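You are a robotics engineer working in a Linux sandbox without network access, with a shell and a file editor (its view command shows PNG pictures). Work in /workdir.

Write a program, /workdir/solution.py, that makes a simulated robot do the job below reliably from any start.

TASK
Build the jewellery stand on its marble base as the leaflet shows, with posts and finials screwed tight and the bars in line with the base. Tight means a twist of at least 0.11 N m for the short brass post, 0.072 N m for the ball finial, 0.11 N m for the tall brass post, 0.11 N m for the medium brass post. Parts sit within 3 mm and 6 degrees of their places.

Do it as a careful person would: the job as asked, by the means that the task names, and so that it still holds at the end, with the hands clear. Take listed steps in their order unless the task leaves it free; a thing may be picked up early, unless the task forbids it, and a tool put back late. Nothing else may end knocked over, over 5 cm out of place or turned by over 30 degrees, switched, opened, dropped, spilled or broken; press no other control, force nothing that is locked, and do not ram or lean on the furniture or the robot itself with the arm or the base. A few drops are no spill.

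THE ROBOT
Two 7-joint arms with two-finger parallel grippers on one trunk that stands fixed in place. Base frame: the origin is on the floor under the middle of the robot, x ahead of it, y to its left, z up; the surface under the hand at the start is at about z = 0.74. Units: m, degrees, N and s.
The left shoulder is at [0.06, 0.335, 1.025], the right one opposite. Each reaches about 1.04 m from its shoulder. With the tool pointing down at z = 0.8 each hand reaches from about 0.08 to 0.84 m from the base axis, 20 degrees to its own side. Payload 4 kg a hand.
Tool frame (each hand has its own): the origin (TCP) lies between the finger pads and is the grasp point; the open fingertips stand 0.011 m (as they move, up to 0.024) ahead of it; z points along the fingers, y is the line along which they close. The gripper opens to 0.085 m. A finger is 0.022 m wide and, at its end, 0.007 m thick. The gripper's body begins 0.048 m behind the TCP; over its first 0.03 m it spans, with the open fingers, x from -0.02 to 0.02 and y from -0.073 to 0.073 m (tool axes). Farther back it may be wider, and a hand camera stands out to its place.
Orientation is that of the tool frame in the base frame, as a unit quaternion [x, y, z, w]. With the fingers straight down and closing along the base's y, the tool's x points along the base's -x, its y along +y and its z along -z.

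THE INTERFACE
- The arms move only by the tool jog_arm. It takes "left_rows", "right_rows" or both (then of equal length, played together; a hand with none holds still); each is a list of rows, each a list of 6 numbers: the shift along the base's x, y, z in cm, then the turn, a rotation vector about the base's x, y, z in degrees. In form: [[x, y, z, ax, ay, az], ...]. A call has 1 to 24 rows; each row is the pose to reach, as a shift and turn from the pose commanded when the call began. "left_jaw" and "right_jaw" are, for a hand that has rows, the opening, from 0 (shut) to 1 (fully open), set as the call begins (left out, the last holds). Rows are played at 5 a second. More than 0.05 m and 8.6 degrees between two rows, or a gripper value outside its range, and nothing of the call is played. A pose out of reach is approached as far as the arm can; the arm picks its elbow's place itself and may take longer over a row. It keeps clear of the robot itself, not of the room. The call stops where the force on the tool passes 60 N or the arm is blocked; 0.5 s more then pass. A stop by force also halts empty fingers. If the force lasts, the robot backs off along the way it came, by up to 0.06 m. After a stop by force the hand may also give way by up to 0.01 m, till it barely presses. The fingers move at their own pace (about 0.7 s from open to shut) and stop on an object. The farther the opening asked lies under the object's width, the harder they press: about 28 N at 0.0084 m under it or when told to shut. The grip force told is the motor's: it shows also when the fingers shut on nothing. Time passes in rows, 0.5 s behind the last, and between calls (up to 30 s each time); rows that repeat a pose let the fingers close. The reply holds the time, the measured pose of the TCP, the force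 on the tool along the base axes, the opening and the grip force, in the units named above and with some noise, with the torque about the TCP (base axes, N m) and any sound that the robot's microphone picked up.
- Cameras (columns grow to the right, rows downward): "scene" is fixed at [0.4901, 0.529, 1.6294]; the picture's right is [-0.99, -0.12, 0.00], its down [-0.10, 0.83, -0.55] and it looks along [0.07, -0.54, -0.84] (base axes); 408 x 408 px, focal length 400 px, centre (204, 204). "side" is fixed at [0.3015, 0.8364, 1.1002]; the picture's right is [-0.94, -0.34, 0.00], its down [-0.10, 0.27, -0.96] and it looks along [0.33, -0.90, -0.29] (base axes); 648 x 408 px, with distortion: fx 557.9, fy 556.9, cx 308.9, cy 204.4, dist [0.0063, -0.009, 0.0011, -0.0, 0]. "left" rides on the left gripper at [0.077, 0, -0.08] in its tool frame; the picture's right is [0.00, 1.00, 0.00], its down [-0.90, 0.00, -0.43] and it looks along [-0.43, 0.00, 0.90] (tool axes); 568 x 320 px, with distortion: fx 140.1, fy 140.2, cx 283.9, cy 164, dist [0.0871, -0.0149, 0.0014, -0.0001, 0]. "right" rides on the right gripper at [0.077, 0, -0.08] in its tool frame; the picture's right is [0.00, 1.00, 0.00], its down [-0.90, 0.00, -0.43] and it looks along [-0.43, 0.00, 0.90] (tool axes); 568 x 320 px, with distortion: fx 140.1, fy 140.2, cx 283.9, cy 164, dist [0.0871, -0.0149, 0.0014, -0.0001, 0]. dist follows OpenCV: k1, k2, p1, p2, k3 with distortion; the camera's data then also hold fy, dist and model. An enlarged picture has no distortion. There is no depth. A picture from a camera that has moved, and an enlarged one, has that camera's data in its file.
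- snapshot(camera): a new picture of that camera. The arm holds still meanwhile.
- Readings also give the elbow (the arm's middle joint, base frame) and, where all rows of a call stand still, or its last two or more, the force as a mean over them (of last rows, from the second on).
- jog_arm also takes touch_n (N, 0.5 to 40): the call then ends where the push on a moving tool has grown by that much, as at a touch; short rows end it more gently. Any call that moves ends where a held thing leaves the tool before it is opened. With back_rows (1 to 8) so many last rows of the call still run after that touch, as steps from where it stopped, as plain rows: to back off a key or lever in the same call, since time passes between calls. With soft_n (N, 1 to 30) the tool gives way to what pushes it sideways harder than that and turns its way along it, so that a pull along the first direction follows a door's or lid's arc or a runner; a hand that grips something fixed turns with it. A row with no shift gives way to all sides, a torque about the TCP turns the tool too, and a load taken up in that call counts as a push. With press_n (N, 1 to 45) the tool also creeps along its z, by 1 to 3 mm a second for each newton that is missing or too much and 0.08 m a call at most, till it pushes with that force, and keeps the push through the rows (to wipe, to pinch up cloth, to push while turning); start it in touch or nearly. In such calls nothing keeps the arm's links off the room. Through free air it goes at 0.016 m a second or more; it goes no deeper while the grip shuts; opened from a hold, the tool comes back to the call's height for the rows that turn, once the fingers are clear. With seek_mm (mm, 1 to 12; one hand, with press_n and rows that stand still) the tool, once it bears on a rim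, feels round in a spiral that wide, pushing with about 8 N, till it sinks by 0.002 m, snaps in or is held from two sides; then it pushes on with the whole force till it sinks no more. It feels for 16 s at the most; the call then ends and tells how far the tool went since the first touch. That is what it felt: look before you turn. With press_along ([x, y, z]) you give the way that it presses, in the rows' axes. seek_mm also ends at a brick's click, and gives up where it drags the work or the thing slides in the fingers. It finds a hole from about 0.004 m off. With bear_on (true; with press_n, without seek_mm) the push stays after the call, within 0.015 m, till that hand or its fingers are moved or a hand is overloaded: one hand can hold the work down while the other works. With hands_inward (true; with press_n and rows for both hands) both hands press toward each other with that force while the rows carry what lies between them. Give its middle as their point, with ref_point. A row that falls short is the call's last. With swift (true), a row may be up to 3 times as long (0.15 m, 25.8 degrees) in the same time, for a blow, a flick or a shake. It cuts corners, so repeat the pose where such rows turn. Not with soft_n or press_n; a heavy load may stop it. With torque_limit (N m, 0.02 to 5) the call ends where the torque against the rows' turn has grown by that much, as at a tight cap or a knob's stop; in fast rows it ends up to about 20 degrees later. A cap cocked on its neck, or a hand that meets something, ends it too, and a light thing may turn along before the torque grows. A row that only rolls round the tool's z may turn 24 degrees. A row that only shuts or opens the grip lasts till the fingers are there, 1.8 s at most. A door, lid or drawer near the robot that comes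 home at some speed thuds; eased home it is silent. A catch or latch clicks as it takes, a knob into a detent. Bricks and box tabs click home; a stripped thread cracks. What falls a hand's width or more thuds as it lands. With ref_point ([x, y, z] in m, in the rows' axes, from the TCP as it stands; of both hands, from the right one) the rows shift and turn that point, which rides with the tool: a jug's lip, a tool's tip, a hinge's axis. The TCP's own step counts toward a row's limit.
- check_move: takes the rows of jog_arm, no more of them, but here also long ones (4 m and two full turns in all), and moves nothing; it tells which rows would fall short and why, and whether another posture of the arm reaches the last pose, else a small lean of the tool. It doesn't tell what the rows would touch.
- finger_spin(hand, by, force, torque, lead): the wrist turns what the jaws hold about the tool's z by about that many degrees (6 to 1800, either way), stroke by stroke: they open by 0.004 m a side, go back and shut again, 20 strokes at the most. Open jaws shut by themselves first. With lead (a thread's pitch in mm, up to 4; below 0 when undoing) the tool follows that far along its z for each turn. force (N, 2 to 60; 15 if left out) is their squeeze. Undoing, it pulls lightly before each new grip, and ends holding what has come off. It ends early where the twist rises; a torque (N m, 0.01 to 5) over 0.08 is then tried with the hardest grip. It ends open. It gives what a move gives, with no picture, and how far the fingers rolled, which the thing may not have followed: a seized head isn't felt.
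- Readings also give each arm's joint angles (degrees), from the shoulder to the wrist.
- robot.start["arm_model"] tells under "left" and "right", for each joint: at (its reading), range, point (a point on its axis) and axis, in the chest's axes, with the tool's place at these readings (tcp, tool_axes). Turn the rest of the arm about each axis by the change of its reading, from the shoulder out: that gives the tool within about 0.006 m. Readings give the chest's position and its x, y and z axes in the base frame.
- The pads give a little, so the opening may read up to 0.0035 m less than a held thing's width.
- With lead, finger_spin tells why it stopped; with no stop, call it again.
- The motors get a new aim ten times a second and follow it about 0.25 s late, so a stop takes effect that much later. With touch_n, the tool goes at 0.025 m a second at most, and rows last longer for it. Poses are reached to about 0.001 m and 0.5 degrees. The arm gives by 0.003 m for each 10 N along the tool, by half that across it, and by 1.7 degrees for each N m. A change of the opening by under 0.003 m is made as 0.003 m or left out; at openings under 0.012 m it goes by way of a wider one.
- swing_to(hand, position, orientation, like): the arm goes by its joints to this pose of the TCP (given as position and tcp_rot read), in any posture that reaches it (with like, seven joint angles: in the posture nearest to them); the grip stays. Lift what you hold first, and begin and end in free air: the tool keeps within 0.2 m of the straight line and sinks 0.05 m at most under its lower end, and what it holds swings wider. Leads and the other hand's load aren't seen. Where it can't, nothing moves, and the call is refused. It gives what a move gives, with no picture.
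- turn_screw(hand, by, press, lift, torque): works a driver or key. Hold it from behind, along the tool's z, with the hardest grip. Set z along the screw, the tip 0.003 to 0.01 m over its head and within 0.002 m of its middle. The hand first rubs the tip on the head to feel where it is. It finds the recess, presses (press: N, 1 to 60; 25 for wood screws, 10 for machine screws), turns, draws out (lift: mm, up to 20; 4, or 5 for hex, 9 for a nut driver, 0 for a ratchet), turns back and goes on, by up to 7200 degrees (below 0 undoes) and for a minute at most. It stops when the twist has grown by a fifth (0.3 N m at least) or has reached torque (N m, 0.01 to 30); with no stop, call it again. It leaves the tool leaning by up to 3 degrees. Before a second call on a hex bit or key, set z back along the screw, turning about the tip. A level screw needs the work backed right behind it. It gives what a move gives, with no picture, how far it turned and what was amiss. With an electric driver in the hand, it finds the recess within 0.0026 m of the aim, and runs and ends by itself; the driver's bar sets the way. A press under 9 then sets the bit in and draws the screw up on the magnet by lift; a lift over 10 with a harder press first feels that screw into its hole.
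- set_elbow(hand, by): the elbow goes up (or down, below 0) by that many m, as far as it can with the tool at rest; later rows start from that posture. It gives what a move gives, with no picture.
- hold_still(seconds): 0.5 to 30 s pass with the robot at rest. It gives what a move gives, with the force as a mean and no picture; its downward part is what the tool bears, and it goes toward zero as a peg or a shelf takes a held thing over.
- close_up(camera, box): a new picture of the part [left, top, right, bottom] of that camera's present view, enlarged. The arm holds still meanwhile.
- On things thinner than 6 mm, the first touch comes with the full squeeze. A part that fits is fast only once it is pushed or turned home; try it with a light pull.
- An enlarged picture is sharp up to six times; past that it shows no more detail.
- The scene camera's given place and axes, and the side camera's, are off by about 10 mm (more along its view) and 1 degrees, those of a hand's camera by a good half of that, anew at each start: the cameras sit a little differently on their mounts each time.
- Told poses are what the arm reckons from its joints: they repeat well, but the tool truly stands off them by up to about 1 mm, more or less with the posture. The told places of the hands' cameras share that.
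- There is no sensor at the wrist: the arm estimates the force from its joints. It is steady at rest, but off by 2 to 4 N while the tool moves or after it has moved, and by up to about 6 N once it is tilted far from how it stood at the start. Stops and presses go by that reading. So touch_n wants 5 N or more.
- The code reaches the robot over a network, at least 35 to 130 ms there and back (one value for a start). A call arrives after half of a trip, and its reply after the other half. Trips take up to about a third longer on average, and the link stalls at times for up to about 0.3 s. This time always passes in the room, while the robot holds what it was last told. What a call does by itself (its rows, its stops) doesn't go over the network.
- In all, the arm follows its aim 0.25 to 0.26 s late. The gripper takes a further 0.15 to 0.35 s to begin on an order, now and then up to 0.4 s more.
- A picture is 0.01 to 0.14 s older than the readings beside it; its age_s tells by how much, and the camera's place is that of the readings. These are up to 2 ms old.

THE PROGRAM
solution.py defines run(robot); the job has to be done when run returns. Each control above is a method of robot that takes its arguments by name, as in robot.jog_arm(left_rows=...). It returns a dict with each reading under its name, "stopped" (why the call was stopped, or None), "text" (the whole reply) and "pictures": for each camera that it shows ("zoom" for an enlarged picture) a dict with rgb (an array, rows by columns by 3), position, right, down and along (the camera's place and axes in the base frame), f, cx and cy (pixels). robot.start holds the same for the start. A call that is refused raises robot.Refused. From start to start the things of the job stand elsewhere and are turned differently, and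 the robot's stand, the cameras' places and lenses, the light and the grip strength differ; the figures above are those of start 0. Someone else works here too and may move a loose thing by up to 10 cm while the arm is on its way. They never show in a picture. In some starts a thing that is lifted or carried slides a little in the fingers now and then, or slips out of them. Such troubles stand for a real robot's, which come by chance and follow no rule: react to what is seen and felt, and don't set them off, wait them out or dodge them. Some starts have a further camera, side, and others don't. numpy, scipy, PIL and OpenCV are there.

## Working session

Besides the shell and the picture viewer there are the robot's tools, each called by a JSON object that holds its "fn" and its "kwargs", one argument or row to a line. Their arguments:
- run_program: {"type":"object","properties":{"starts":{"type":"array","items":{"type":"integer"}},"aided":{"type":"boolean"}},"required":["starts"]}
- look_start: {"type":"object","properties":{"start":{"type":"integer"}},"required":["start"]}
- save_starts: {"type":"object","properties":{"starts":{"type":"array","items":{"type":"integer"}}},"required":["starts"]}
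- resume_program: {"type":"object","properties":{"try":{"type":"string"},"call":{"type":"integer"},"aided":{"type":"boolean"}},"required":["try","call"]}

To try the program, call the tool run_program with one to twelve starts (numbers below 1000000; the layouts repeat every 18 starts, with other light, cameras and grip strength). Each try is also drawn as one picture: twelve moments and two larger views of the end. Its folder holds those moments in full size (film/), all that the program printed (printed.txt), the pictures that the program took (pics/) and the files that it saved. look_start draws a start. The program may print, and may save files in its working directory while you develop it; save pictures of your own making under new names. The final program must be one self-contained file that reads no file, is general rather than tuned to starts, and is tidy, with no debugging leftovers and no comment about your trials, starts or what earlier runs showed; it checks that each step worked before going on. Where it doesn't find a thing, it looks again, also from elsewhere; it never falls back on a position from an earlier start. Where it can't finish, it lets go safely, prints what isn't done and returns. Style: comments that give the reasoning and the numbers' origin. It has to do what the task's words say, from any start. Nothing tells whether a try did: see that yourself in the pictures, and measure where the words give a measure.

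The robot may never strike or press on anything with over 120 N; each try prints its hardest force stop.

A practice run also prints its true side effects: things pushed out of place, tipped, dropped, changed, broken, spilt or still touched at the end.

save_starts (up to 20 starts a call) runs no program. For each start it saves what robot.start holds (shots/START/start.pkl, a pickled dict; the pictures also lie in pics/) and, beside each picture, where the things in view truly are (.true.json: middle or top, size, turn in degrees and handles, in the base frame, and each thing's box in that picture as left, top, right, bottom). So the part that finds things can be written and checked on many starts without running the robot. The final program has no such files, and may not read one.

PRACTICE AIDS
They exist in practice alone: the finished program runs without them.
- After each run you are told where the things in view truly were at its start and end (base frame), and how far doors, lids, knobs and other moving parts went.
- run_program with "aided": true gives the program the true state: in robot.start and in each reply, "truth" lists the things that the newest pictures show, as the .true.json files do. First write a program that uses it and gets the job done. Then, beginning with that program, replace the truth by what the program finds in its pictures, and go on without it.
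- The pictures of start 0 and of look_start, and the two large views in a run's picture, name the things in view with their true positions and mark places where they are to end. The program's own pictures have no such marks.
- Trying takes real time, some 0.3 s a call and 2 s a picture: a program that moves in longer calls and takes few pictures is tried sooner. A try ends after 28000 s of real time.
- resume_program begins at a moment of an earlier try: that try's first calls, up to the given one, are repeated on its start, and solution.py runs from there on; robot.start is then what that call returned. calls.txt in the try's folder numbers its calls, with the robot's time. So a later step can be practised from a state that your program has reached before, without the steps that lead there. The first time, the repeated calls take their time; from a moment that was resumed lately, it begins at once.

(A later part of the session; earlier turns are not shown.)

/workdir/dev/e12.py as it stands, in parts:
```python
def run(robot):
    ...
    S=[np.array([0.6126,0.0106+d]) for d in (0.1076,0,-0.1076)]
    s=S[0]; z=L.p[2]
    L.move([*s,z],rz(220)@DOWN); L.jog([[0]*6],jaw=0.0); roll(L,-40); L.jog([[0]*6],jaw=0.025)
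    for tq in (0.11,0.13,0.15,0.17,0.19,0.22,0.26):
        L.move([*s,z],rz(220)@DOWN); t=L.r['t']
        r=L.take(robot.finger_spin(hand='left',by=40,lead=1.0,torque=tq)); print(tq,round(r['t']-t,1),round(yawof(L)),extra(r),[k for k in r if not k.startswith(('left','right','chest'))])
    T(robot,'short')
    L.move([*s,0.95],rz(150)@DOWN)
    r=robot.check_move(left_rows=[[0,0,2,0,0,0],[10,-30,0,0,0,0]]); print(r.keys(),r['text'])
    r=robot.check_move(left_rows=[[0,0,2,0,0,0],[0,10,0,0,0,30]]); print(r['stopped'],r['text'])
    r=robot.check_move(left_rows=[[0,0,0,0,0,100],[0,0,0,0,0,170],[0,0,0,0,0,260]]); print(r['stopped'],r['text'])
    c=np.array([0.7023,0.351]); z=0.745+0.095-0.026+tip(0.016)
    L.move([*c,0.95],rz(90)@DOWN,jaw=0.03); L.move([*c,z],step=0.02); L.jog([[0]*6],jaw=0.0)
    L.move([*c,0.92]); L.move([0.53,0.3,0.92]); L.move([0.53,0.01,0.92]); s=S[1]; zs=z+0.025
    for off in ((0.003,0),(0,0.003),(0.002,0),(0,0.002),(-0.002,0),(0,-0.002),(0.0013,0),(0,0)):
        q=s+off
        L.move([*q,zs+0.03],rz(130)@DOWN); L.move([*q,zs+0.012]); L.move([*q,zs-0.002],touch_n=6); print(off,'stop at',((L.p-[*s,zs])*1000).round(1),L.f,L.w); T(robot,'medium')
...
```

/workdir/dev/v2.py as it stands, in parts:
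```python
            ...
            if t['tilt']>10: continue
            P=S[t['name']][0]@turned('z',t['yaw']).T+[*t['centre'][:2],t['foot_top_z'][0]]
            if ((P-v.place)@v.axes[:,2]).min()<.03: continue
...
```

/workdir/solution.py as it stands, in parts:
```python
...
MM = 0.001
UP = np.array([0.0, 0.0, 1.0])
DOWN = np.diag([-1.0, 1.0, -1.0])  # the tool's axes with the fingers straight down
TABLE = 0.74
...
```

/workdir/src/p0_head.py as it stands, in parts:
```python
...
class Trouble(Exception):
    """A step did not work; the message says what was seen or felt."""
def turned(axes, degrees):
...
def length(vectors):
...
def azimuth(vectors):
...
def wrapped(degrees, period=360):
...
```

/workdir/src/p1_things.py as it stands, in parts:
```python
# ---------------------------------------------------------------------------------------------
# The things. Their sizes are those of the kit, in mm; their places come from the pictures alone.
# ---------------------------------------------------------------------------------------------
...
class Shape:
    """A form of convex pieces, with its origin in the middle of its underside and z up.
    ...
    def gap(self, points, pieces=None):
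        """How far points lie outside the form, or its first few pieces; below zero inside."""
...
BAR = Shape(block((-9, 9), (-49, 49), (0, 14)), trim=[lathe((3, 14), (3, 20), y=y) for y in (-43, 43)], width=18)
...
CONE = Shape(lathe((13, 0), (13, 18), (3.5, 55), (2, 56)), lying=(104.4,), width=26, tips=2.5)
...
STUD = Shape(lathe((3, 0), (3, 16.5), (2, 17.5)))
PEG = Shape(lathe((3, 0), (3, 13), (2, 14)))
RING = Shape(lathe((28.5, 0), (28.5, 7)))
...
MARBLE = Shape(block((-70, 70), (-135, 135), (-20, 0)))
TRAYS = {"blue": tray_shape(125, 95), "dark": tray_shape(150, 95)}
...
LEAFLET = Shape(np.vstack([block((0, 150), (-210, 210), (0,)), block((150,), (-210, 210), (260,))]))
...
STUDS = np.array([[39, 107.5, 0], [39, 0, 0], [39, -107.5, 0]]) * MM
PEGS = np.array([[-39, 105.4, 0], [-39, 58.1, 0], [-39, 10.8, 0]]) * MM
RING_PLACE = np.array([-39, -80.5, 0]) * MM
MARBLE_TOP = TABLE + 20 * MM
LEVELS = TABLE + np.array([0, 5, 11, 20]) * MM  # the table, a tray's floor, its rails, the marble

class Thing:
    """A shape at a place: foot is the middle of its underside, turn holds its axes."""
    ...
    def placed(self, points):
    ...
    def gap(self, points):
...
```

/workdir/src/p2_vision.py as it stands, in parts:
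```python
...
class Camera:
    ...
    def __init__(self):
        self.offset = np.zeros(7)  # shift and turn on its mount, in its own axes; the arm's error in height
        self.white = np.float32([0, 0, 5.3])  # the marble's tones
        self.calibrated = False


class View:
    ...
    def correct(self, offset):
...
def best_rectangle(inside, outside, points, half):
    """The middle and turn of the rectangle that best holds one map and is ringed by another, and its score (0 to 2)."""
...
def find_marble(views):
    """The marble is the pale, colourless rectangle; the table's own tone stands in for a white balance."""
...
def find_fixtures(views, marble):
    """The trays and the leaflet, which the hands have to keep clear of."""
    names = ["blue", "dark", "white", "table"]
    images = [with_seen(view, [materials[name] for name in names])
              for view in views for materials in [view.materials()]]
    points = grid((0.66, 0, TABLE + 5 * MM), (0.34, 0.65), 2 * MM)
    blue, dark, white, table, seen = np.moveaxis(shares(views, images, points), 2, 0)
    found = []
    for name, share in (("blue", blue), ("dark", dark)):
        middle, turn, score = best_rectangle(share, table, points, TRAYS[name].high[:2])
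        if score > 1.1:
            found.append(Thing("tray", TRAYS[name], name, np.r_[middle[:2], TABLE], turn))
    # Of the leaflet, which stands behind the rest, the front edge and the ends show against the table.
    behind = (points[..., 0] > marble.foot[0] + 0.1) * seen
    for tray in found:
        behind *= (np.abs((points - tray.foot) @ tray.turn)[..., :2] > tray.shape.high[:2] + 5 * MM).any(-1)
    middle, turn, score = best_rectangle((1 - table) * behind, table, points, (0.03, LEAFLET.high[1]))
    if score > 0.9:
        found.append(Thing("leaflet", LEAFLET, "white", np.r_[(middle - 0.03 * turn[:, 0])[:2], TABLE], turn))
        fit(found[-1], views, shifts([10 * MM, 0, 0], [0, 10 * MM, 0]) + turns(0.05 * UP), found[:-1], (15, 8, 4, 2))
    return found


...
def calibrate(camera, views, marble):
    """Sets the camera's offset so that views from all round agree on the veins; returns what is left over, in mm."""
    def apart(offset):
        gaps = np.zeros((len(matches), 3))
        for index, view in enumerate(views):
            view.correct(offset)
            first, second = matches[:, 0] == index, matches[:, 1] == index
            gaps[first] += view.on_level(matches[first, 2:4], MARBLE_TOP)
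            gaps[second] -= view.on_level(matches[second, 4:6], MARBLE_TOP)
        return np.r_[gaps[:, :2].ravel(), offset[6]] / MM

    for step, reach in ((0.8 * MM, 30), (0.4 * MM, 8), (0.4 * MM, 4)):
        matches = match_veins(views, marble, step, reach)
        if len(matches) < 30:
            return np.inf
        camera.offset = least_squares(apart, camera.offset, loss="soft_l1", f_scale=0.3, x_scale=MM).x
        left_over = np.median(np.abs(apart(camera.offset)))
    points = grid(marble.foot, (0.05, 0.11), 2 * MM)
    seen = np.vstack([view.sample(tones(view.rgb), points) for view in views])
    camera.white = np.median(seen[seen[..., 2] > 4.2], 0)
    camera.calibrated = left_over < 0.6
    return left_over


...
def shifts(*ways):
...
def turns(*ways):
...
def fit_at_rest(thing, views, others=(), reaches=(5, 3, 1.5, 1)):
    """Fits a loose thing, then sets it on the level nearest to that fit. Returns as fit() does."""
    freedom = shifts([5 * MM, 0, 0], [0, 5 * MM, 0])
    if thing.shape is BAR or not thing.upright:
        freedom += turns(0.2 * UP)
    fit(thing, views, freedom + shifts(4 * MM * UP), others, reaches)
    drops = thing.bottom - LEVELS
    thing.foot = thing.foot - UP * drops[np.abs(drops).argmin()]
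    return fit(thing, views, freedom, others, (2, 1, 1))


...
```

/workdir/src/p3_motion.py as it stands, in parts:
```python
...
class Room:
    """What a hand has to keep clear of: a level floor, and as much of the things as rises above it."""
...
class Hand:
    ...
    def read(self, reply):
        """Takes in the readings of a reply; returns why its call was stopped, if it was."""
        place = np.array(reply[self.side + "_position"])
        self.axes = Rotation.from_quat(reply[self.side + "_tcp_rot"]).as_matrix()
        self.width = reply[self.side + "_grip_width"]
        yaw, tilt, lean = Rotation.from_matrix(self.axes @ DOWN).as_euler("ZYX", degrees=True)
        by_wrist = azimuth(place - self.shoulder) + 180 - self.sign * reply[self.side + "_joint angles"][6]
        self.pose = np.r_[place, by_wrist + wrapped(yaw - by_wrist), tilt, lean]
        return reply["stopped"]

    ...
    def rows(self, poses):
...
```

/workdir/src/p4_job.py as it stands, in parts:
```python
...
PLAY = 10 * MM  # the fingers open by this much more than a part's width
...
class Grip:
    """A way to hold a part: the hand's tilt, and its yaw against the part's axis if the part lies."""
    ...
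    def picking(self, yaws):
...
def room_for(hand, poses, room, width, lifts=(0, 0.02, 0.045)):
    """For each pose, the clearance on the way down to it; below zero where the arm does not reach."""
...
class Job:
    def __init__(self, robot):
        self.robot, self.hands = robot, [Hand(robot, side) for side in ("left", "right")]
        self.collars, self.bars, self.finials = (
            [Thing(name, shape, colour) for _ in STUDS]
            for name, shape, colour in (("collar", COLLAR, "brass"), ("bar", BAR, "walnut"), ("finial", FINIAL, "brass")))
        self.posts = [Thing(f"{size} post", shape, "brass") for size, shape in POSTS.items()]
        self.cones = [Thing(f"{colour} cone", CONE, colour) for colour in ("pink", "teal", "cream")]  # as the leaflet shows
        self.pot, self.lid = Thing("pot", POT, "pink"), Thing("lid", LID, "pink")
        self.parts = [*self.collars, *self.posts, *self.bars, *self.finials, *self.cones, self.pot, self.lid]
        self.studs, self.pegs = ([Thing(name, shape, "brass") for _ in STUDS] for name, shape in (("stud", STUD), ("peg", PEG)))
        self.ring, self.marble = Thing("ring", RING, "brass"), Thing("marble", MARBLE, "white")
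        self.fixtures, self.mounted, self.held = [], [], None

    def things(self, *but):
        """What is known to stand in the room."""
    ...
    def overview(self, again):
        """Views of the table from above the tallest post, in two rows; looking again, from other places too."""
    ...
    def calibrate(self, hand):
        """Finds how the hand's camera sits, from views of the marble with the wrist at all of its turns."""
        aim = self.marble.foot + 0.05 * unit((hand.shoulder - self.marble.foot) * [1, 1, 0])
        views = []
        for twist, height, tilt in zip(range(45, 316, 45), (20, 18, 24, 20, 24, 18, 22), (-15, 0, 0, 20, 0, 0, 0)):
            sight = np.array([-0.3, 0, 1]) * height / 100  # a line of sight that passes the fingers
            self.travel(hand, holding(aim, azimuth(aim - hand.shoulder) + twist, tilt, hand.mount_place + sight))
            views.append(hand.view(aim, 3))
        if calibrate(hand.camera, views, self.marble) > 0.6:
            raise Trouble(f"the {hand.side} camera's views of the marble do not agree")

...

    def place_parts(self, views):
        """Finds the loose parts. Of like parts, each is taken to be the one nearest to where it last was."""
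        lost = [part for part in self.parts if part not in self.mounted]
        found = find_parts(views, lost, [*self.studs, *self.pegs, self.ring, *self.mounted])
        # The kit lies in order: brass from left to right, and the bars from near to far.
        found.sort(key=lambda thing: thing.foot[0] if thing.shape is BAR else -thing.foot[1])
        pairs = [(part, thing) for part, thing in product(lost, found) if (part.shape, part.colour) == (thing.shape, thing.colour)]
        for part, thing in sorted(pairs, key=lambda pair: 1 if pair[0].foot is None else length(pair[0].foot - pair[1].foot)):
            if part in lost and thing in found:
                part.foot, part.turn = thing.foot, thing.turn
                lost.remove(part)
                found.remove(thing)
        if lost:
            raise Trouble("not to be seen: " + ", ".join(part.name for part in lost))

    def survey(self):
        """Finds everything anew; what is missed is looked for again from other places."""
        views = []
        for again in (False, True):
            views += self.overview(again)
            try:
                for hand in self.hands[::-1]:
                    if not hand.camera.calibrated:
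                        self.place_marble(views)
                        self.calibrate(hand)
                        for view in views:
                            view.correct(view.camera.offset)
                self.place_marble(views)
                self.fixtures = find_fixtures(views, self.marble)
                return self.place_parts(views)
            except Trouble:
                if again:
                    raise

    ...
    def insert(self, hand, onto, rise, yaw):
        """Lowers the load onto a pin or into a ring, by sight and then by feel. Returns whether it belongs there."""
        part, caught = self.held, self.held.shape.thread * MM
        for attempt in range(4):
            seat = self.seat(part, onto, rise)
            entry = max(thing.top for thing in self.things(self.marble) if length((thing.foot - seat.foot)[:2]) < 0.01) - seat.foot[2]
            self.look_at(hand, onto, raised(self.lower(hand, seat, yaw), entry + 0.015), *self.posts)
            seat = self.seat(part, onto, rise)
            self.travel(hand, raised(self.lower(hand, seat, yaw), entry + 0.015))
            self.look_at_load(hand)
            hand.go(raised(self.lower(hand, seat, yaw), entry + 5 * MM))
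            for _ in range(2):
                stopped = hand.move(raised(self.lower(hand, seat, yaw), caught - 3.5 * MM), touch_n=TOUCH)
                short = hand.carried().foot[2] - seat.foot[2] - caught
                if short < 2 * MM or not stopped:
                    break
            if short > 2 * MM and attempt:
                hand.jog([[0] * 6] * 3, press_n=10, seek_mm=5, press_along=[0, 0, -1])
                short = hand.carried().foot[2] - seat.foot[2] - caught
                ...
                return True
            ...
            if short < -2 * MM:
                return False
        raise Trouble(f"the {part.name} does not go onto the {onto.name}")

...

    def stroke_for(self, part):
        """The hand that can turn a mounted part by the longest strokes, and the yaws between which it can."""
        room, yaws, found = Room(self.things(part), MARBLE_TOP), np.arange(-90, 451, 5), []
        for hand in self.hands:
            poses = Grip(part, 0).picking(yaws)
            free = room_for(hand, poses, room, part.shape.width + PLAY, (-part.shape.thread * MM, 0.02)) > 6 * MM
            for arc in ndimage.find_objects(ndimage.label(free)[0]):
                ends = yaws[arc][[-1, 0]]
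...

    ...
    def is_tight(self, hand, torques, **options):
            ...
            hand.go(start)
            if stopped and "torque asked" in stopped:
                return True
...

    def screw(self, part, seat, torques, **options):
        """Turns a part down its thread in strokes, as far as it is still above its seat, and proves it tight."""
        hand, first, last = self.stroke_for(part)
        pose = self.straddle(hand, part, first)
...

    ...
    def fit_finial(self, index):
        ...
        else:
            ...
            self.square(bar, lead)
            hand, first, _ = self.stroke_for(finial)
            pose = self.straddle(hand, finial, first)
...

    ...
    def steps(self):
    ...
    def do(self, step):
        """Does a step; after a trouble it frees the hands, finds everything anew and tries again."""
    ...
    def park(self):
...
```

View /workdir/tmp/a.png

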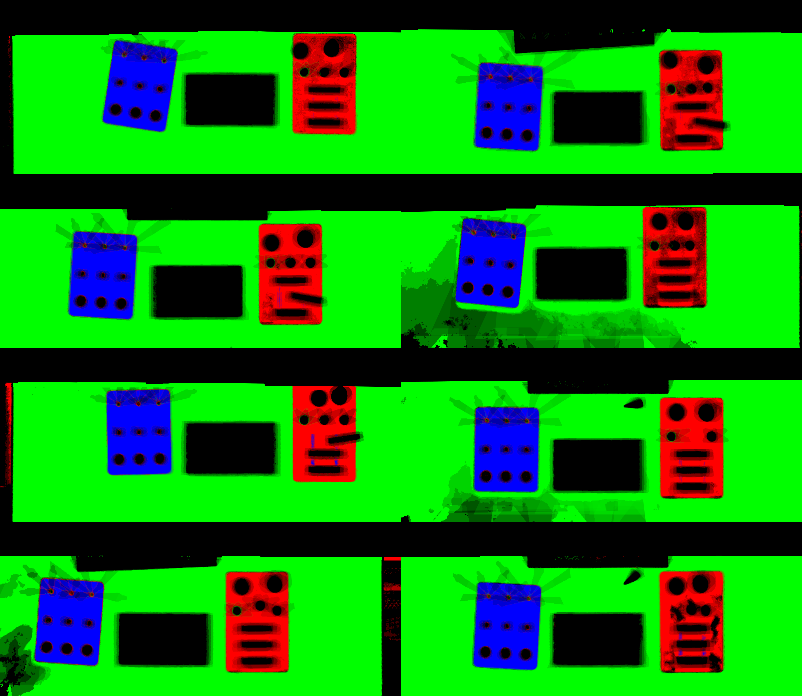

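```bash
cd /workdir && python - <<'EOF'
s=open('src/p1_things.py').read()
s=s.replace('''MARBLE_TOP = TABLE + 20 * MM
''','''PINS = Shape(*(pin.pieces[0] + place for pin, places in ((STUD, STUDS), (PEG, PEGS), (RING, [RING_PLACE])) for place in places))
MARBLE_TOP = TABLE + 20 * MM
''')
open('src/p1_things.py','w').write(s)
s=open('src/p2_vision.py').read()
s=s.replace("best_rectangle((1 - table) * behind, table, points, (0.03, LEAFLET.high[1]))\n    if score > 0.9:","best_rectangle((1 - table) * behind, table * behind, points, (0.03, LEAFLET.high[1]))\n    if score > 0.9:")
s=s.replace('''    drops = thing.bottom - LEVELS
''','''    drops = thing.bottom - LEVELS[[0, 1, 2, 3] if thing.shape is BAR else [0, 1, 3]]
''')
s=s.replace('''    """Sets the camera's offset so that views from all round agree on the veins; returns what is left over, in mm."""''','''    """Sets the camera's offset so that views from all round agree on the veins; returns whether they then do."""''')
s=s.replace("            return np.inf\n","            return False\n")
s=s.replace('''        left_over = np.median(np.abs(apart(camera.offset)))
''','')
s=s.replace('''    camera.calibrated = left_over < 0.6
    return left_over''','''    return np.median(np.abs(apart(camera.offset))) < 0.6''')
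s=s.replace("        self.calibrated = False\n","")
open('src/p2_vision.py','w').write(s)
s=open('src/p4_job.py').read()
old=s[s.index("        if calibrate(hand.camera, views, self.marble) > 0.6:"):s.index("    def place_parts(self, views):")]
new='''        if not calibrate(hand.camera, views, self.marble):
            raise Trouble(f"the {hand.side} camera's views of the marble do not agree")
        return views

    def move_marble(self, found):
        """Takes the marble's new place, and moves what it bears along with it."""
        turn = found.turn @ self.marble.turn.T
        for part in self.mounted:
            part.foot, part.turn = found.foot + turn @ (part.foot - self.marble.foot), turn @ part.turn
        self.marble.foot, self.marble.turn = found.foot, found.turn
        for pin, place in zip([*self.studs, *self.pegs, self.ring], [*STUDS, *PEGS, RING_PLACE]):
            pin.foot = found.placed(place)

    def place_marble(self, views):
        """Finds the marble. Its outline is good to 8 mm and 3 degrees; the close views that calibrate show its pins."""
        found = find_marble(views)
        if not found:
            raise Trouble("the marble base is not to be seen")
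        if not self.calibrated or length(found.foot - self.marble.foot) > 8 * MM or abs(found.yaw - self.marble.yaw) > 3:
            self.move_marble(found)
        if not self.calibrated:
            close = [view for hand in self.hands[::-1] for view in self.calibrate(hand)]
            for view in views:
                view.correct(view.camera.offset)
            found = find_marble(views) or found
            pins = Thing("pins", PINS, "brass", found.foot, found.turn)
            fit(pins, close, shifts([4 * MM, 0, 0], [0, 4 * MM, 0]) + turns(0.03 * UP), reaches=(7, 4, 2, 1))
            self.move_marble(pins)
            self.calibrated = True

'''
s=s.replace(old,new)
s=s.replace('''                for hand in self.hands[::-1]:
                    if not hand.camera.calibrated:
                        self.place_marble(views)
                        self.calibrate(hand)
                        for view in views:
                            view.correct(view.camera.offset)
''','')
s=s.replace("self.fixtures, self.mounted, self.held = [], [], None","self.fixtures, self.mounted, self.held, self.calibrated = [], [], None, False")
open('src/p4_job.py','w').write(s)
EOF
cat > dev/k1.py <<'EOF'
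# kinematic stand-in: tests planning on all layouts
import sys,glob,pickle,time,json
for f in sorted(glob.glob('src/p*.py')): exec(compile(open(f).read(),f,'exec'))
np.set_printoptions(precision=3,suppress=True,linewidth=200)
class Fake:
    class Refused(Exception): pass
    def __init__(s,n):
        s.start=pickle.load(open(f'shots/{n}/start.pkl','rb')); s.r={k:v for k,v in s.start.items() if k!='pictures'}; s.t=0; s.calls=0; s.pics=0; s.clamp=None
    def jog_arm(s,**k):
        h=s.job.hands[0 if 'left_rows' in k else 1]; sd=h.side; rows=np.array(k[sd+'_rows']); assert len(rows)<=24
        row=rows[-1]; p=h.pose[:3]+row[:3]/100; R=Rotation.from_rotvec(row[3:],degrees=True).as_matrix()@h.axes; s.r['stopped']=None
        s.t+=len(rows)*.2+.65; s.calls+=1
        if 'touch_n' in k:
            s.t+=max(0,length(row[:3])/2.5-len(rows)*.2)
            if h.load and row[2]<0 and s.clamp is not None:
                z=(p+R@h.load.foot)[2]
                if z<s.clamp: p[2]+=s.clamp-z; s.r['stopped']='touch'
            if h.load and 0<row[2]<.5: p=h.pose[:3]; s.r['stopped']='touch'
        yaw=h.pose[3]+ (row[5] if abs(row[3])+abs(row[4])<1e-6 else wrapped(Rotation.from_matrix(R@DOWN).as_euler('ZYX',degrees=True)[0]-h.pose[3]))
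        s.r[sd+'_position']=p; s.r[sd+'_tcp_rot']=Rotation.from_matrix(R).as_quat(); s.r[sd+'_joint angles']=[0]*6+[h.sign*(azimuth(p-h.shoulder)+180-yaw)]
        if sd+'_jaw' in k:
            w=k[sd+'_jaw']*.085; s.t+=.8
            if w==0: c=p+R[:,2]*.012; w=min(s.job.parts,key=lambda t:t.gap(c)).shape.width
            s.r[sd+'_grip_width']=w
        return s.r
    def finger_spin(s,**k): s.t+=11; return {**s.r,'stopped':'torque asked'}
    def close_up(s,camera,box):
        s.pics+=1; assert 0<=box[0]<box[2]<=568 and 0<=box[1]<box[3]<=320,box
        return dict(pictures=dict(zoom=s.start['pictures'][camera]))
def layout(job,n):
    T={}
    for f in glob.glob(f'shots/{n}/pics/*.true.json'):
        for t in json.load(open(f))['things']: T[tuple(t['centre'])]=t
    T=list(T.values()); get=lambda w:[t for t in T if w in t['name']]
    bars=sorted(get('walnut'),key=lambda t:t['centre'][0]); d=np.round((np.median([b['centre'] for b in bars],0)-[.555,-.27,.761])/.05)*.05
    job.move_marble(Thing('m',MARBLE,'white',np.array([.573,.01,.76])+d)); job.calibrated=True
    def put(p,t): p.foot=np.array([*t['centre'][:2],t['foot_top_z'][0]])
    C=sorted(get('collar'),key=lambda t:-t['centre'][1]); c=np.array([t['centre'] for t in C]); ty=azimuth(c[0]-c[-1])-90; R=turned('z',ty); mid=c.mean(0)*[1,1,0]+[0,0,.745]
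    for i in range(3): job.collars[i].foot=mid+R@[0,.06-.06*i,0]; job.finials[i].foot=mid+R@[.08,.06-.06*i,0]
    for p in job.posts: put(p,get(p.name.split()[0])[0])
    for p,t in zip(job.bars,bars): put(p,t); p.turn=turned('z',t['yaw']+90)
    for p,t in zip(job.cones,sorted(get('cone'),key=lambda t:t['centre'][1])):
        put(p,t)
        if abs(t['tilt'])>30: p.turn=turned('ZY',[{2:100,7:135}[n],104.4]); p.foot=np.array(t['centre'])-p.turn@CONE.middle; p.foot[2]+=TABLE-p.bottom
    put(job.lid,get('lid')[0]); put(job.pot,[t for t in get('pot') if 'lid' not in t['name']][0])
    job.fixtures=[Thing('tray',TRAYS['blue'],'blue',mid*[1,1,0]+R@[.08,0,.74],R),Thing('tray',TRAYS['dark'],'dark',np.array([.62,-.27,.74])+d),Thing('leaflet',LEAFLET,'white',np.array([(.785 if n in (2,7) else .765)+d[0],.01+d[1],.74]))]
    return [p.name for p in job.parts if p.foot is None],d
def fit(thing,views,*a,**k): return np.array([50]*len(views)),np.array([50]*len(views))
def calibrate(*a): return True
_ins=Job.insert
def ins(s,hand,onto,rise,yaw):
    s.robot.clamp=onto.foot[2]+rise+s.held.shape.thread*MM; r=_ins(s,hand,onto,rise,yaw); s.robot.clamp=None; return r
Job.insert=ins
_plan=Job.fetch
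def fetch(s,part,seat):
    r=_plan(s,part,seat); h,g,y=r; room=Room(s.things(),.76)
    OUT.append(f"{part.name[:6]}:{h.side[0]}{g.tilt}"+(f">{g.last_tilt:.0f}" if g.last_tilt!=g.tilt else '')+f"({h.pose[3]:.0f},{y:.0f})"); return r
Job.fetch=fetch
_sf=Job.stroke_for
def sf(s,p): r=_sf(s,p); OUT.append(f"[{r[0].side[0]}{r[1]-r[2]}]"); return r
Job.stroke_for=sf
Job.look_at_bar=lambda s,h,b: setattr(b,'turn',turned('z',0 if getattr(b,'q',0) else -18)) or setattr(b,'q',1)
for n in eval(sys.argv[1]):
    OUT=[]; rob=Fake(n); job=rob.job=Job(rob); t=time.time()
    try:
        job.overview(False); print(n,layout(job,n))
        for h in job.hands[::-1]: job.calibrate(h)
        for name,step in job.steps():
            step()
        job.park()
    except Trouble as e: print('TROUBLE',name,e)
    print('  ',' '.join(OUT)); print('   sim',round(rob.t),'calls',rob.calls,'pics',rob.pics,'cpu',round(time.time()-t),flush=True)
EOF
time python dev/k1.py [0]
```

```text
0 ([], array([0., 0., 0.]))
TROUBLE the left finial, tight and with its bar in line no hand has room to turn the finial
   collar:l0(270,270) collar:l0(225,225) collar:l0(270,270) short :l-6(240,240) [l295] medium:l6(195,195) [r295] tall p:l0(180,180) [l295] bar:r12(270,270) bar:r0(270,270) bar:r0(270,270) finial:l0(105,105) [l110]
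   sim 743 calls 441 pics 114 cpu 8
real	0m8.494s
user	0m8.541s
sys	0m0.122s
```

```bash
cd /workdir && python - <<'EOF'
s=open('src/p4_job.py').read()
s=s.replace('''    def stroke_for(self, part):
        """The hand that can turn a mounted part by the longest strokes, and the yaws between which it can."""''','''    def stroke_for(self, part, seat):
        """The hand that can turn a part down to its seat by the longest strokes, and the yaws between which it can."""''')
s=s.replace('''            poses = Grip(part, 0).picking(yaws)
            free = room_for(hand, poses, room, part.shape.width + PLAY, (-part.shape.thread * MM, 0.02)) > 6 * MM
''','''            free = room_for(hand, Grip(seat, 0).picking(yaws), room, part.shape.width + PLAY) > 6 * MM
''')
s=s.replace("hand, first, last = self.stroke_for(part)","hand, first, last = self.stroke_for(part, seat)").replace("self.stroke_for(finial)","self.stroke_for(finial, finial)")
open('src/p4_job.py','w').write(s)
EOF
sed -i 's/def sf(s,p): r=_sf(s,p)/def sf(s,p,q): r=_sf(s,p,q)/' dev/k1.py; (python dev/k1.py 'range(0,9)' > tmp/k1a.txt 2>&1 &  python dev/k1.py 'range(9,18)' > tmp/k1b.txt 2>&1; wait); cat tmp/k1a.txt tmp/k1b.txt | cut -c1-620
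```

```text
0 ([], array([0., 0., 0.]))
   collar:l0(270,270) collar:l0(225,225) collar:l0(270,270) short :l-6(240,240) [l295] medium:l6(195,195) [r295] tall p:l0(180,180) [l295] bar:r12(270,270) bar:r0(270,270) bar:r0(270,270) finial:l0(105,105) [l110] [l110] finial:l6(120,165) [r295] [r295] finial:l0(180,180) [l295] [l295] pink c:r18(255,225) teal c:r12(150,225) cream :r18(255,240) pot:r0(330,330) lid:r0(330,330)
   sim 1290 calls 741 pics 180 cpu 22
1 ([], array([-0.,  0.,  0.]))
TROUBLE the right bar no hand can take the bar from where it is
   collar:l0(270,270) collar:l0(315,285) collar:l0(270,270) short :l-6(300,300) [l295] medium:l6(195,195) [r295] tall p:l0(180,180) [l295] bar:r12(270,270) bar:r0(261,270)
   sim 505 calls 289 pics 96 cpu 6
2 ([], array([0., 0., 0.]))
   cream :l-34>61(280,240) collar:l0(270,270) collar:l0(315,285) collar:l0(270,270) short :l-6(300,300) [l295] medium:l6(195,195) [r295] tall p:l0(180,180) [l295] bar:r12(270,270) bar:r0(270,270) bar:r0(270,270) finial:l0(105,105) [l110] [l110] finial:l6(120,165) [r295] [r295] finial:l0(180,180) [l295] [l295] pink c:r18(255,225) teal c:r12(255,225) cream :l24(240,240) pot:r0(330,330) lid:r0(330,330)
   sim 1311 calls 748 pics 183 cpu 24
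3 ([], array([0.05, 0.05, 0.  ]))
TROUBLE the tall post, tight the left hand has no clear view of the tall post
   collar:l0(270,270) collar:l0(315,300) collar:l-6(270,270) short :l-6(300,300) [l295] medium:l6(180,180) [r295] tall p:l0(180,180) [l295]
   sim 379 calls 218 pics 78 cpu 5
4 ([], array([ 0.05, -0.05,  0.  ]))
TROUBLE the medium post, tight the left hand has no clear view of the medium post
   collar:l0(270,270) collar:l6(225,225) collar:r-6(90,90) short :l-6(240,240) [l295]
   sim 246 calls 138 pics 60 cpu 5
5 ([], array([-0.,  0.,  0.]))
TROUBLE the right bar no hand can take the bar from where it is
   collar:l0(270,270) collar:l0(315,285) collar:l0(270,270) short :l-6(300,300) [l295] medium:l6(195,195) [r295] tall p:l0(180,180) [l295] bar:r12(270,270) bar:r0(259,270)
   sim 505 calls 286 pics 96 cpu 7
6 ([], array([ 0. , -0.1,  0. ]))
TROUBLE the medium post, tight the left hand has no clear view of the medium post
   collar:l0(270,270) collar:l0(225,225) collar:r0(90,90) short :l-6(240,210) [l295]
   sim 248 calls 139 pics 60 cpu 5
7 ([], array([0., 0., 0.]))
TROUBLE the right bar no hand can take the bar from where it is
   cream :r54>-41(135,90) collar:l0(90,90) collar:l0(135,135) collar:l0(90,90) short :l-6(300,300) [l295] medium:l6(195,195) [r295] tall p:l0(180,180) [l295] bar:r12(270,270) bar:r0(270,270)
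   sim 536 calls 299 pics 99 cpu 9
8 ([], array([0., 0., 0.]))
TROUBLE the right bar no hand can take the bar from where it is
   collar:l0(270,270) collar:l0(315,285) collar:l0(270,270) short :l-6(300,300) [l295] medium:l6(195,195) [r295] tall p:l0(180,180) [l295] bar:r12(270,270) bar:r0(270,270)
   sim 505 calls 289 pics 96 cpu 7
9 ([], array([0.05, 0.05, 0.  ]))
TROUBLE the tall post, tight the left hand has no clear view of the tall post
   collar:l0(270,270) collar:l0(315,300) collar:l-6(270,270) short :l-6(300,300) [l295] medium:l6(180,180) [r295] tall p:l0(180,180) [l295]
   sim 387 calls 223 pics 78 cpu 5
10 ([], array([ 0.05, -0.1 ,  0.  ]))
TROUBLE the medium post, tight the left hand has no clear view of the medium post
   collar:l0(255,255) collar:l6(135,135) collar:r0(255,255) short :l6(120,120) [l295]
   sim 258 calls 146 pics 60 cpu 4
11 ([], array([0. , 0.1, 0. ]))
TROUBLE the teal cone the right hand has no clear view of the peg
   collar:l0(270,270) collar:l0(315,300) collar:l0(270,270) short :l-6(300,300) [l295] medium:l0(285,285) [l295] tall p:l0(300,300) [l295] bar:l0(270,270) bar:l-6(270,270) bar:r0(90,90) finial:l0(90,90) [l110] [l110] finial:l0(255,255) [l295] [l295] finial:l0(300,300) [l295] [l295] pink c:r18(255,225) teal c:r24(240,240)
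   sim 1144 calls 646 pics 151 cpu 14
12 ([], array([0.05, 0.05, 0.  ]))
TROUBLE the tall post, tight the left hand has no clear view of the tall post
   collar:l0(270,270) collar:l0(225,225) collar:l-6(270,270) short :l-6(240,240) [l295] medium:l6(180,180) [r295] tall p:l6(180,180) [l295]
   sim 381 calls 216 pics 78 cpu 4
13 ([], array([0.05, 0.  , 0.  ]))
TROUBLE the tall post, tight no hand has room to turn the tall post
   collar:l0(270,270) collar:l0(315,300) collar:l12(270,195) short :l-6(300,300) [l295] medium:l12(180,180) [r295] tall p:l6(180,180)
   sim 374 calls 210 pics 78 cpu 4
14 ([], array([0., 0., 0.]))
TROUBLE the right bar no hand can take the bar from where it is
   collar:l0(270,270) collar:l0(315,285) collar:l0(270,270) short :l-6(300,300) [l295] medium:l6(195,195) [r295] tall p:l0(180,180) [l295] bar:r12(270,270) bar:r0(270,270)
   sim 504 calls 287 pics 96 cpu 6
15 ([], array([ 0.05, -0.1 ,  0.  ]))
TROUBLE the medium post, tight the left hand has no clear view of the medium post
   collar:l0(270,270) collar:l6(225,150) collar:r0(90,90) short :l-6(300,300) [l295]
   sim 244 calls 135 pics 60 cpu 4
16 ([], array([0.05, 0.05, 0.  ]))
TROUBLE the tall post, tight the left hand has no clear view of the tall post
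   collar:l0(270,270) collar:l0(225,225) collar:l-6(270,270) short :l-6(300,300) [l295] medium:l6(180,180) [r295] tall p:l0(180,180) [l295]
   sim 378 calls 216 pics 78 cpu 4
17 ([], array([0.  , 0.05, 0.  ]))
TROUBLE the right bar no hand can take the bar from where it is
   collar:l0(270,270) collar:l0(225,225) collar:l0(270,270) short :l-6(240,240) [l295] medium:l0(285,285) [l295] tall p:l0(300,300) [l295] bar:l-6(270,270) bar:r-6(90,90)
   sim 481 calls 279 pics 96 cpu 6
```

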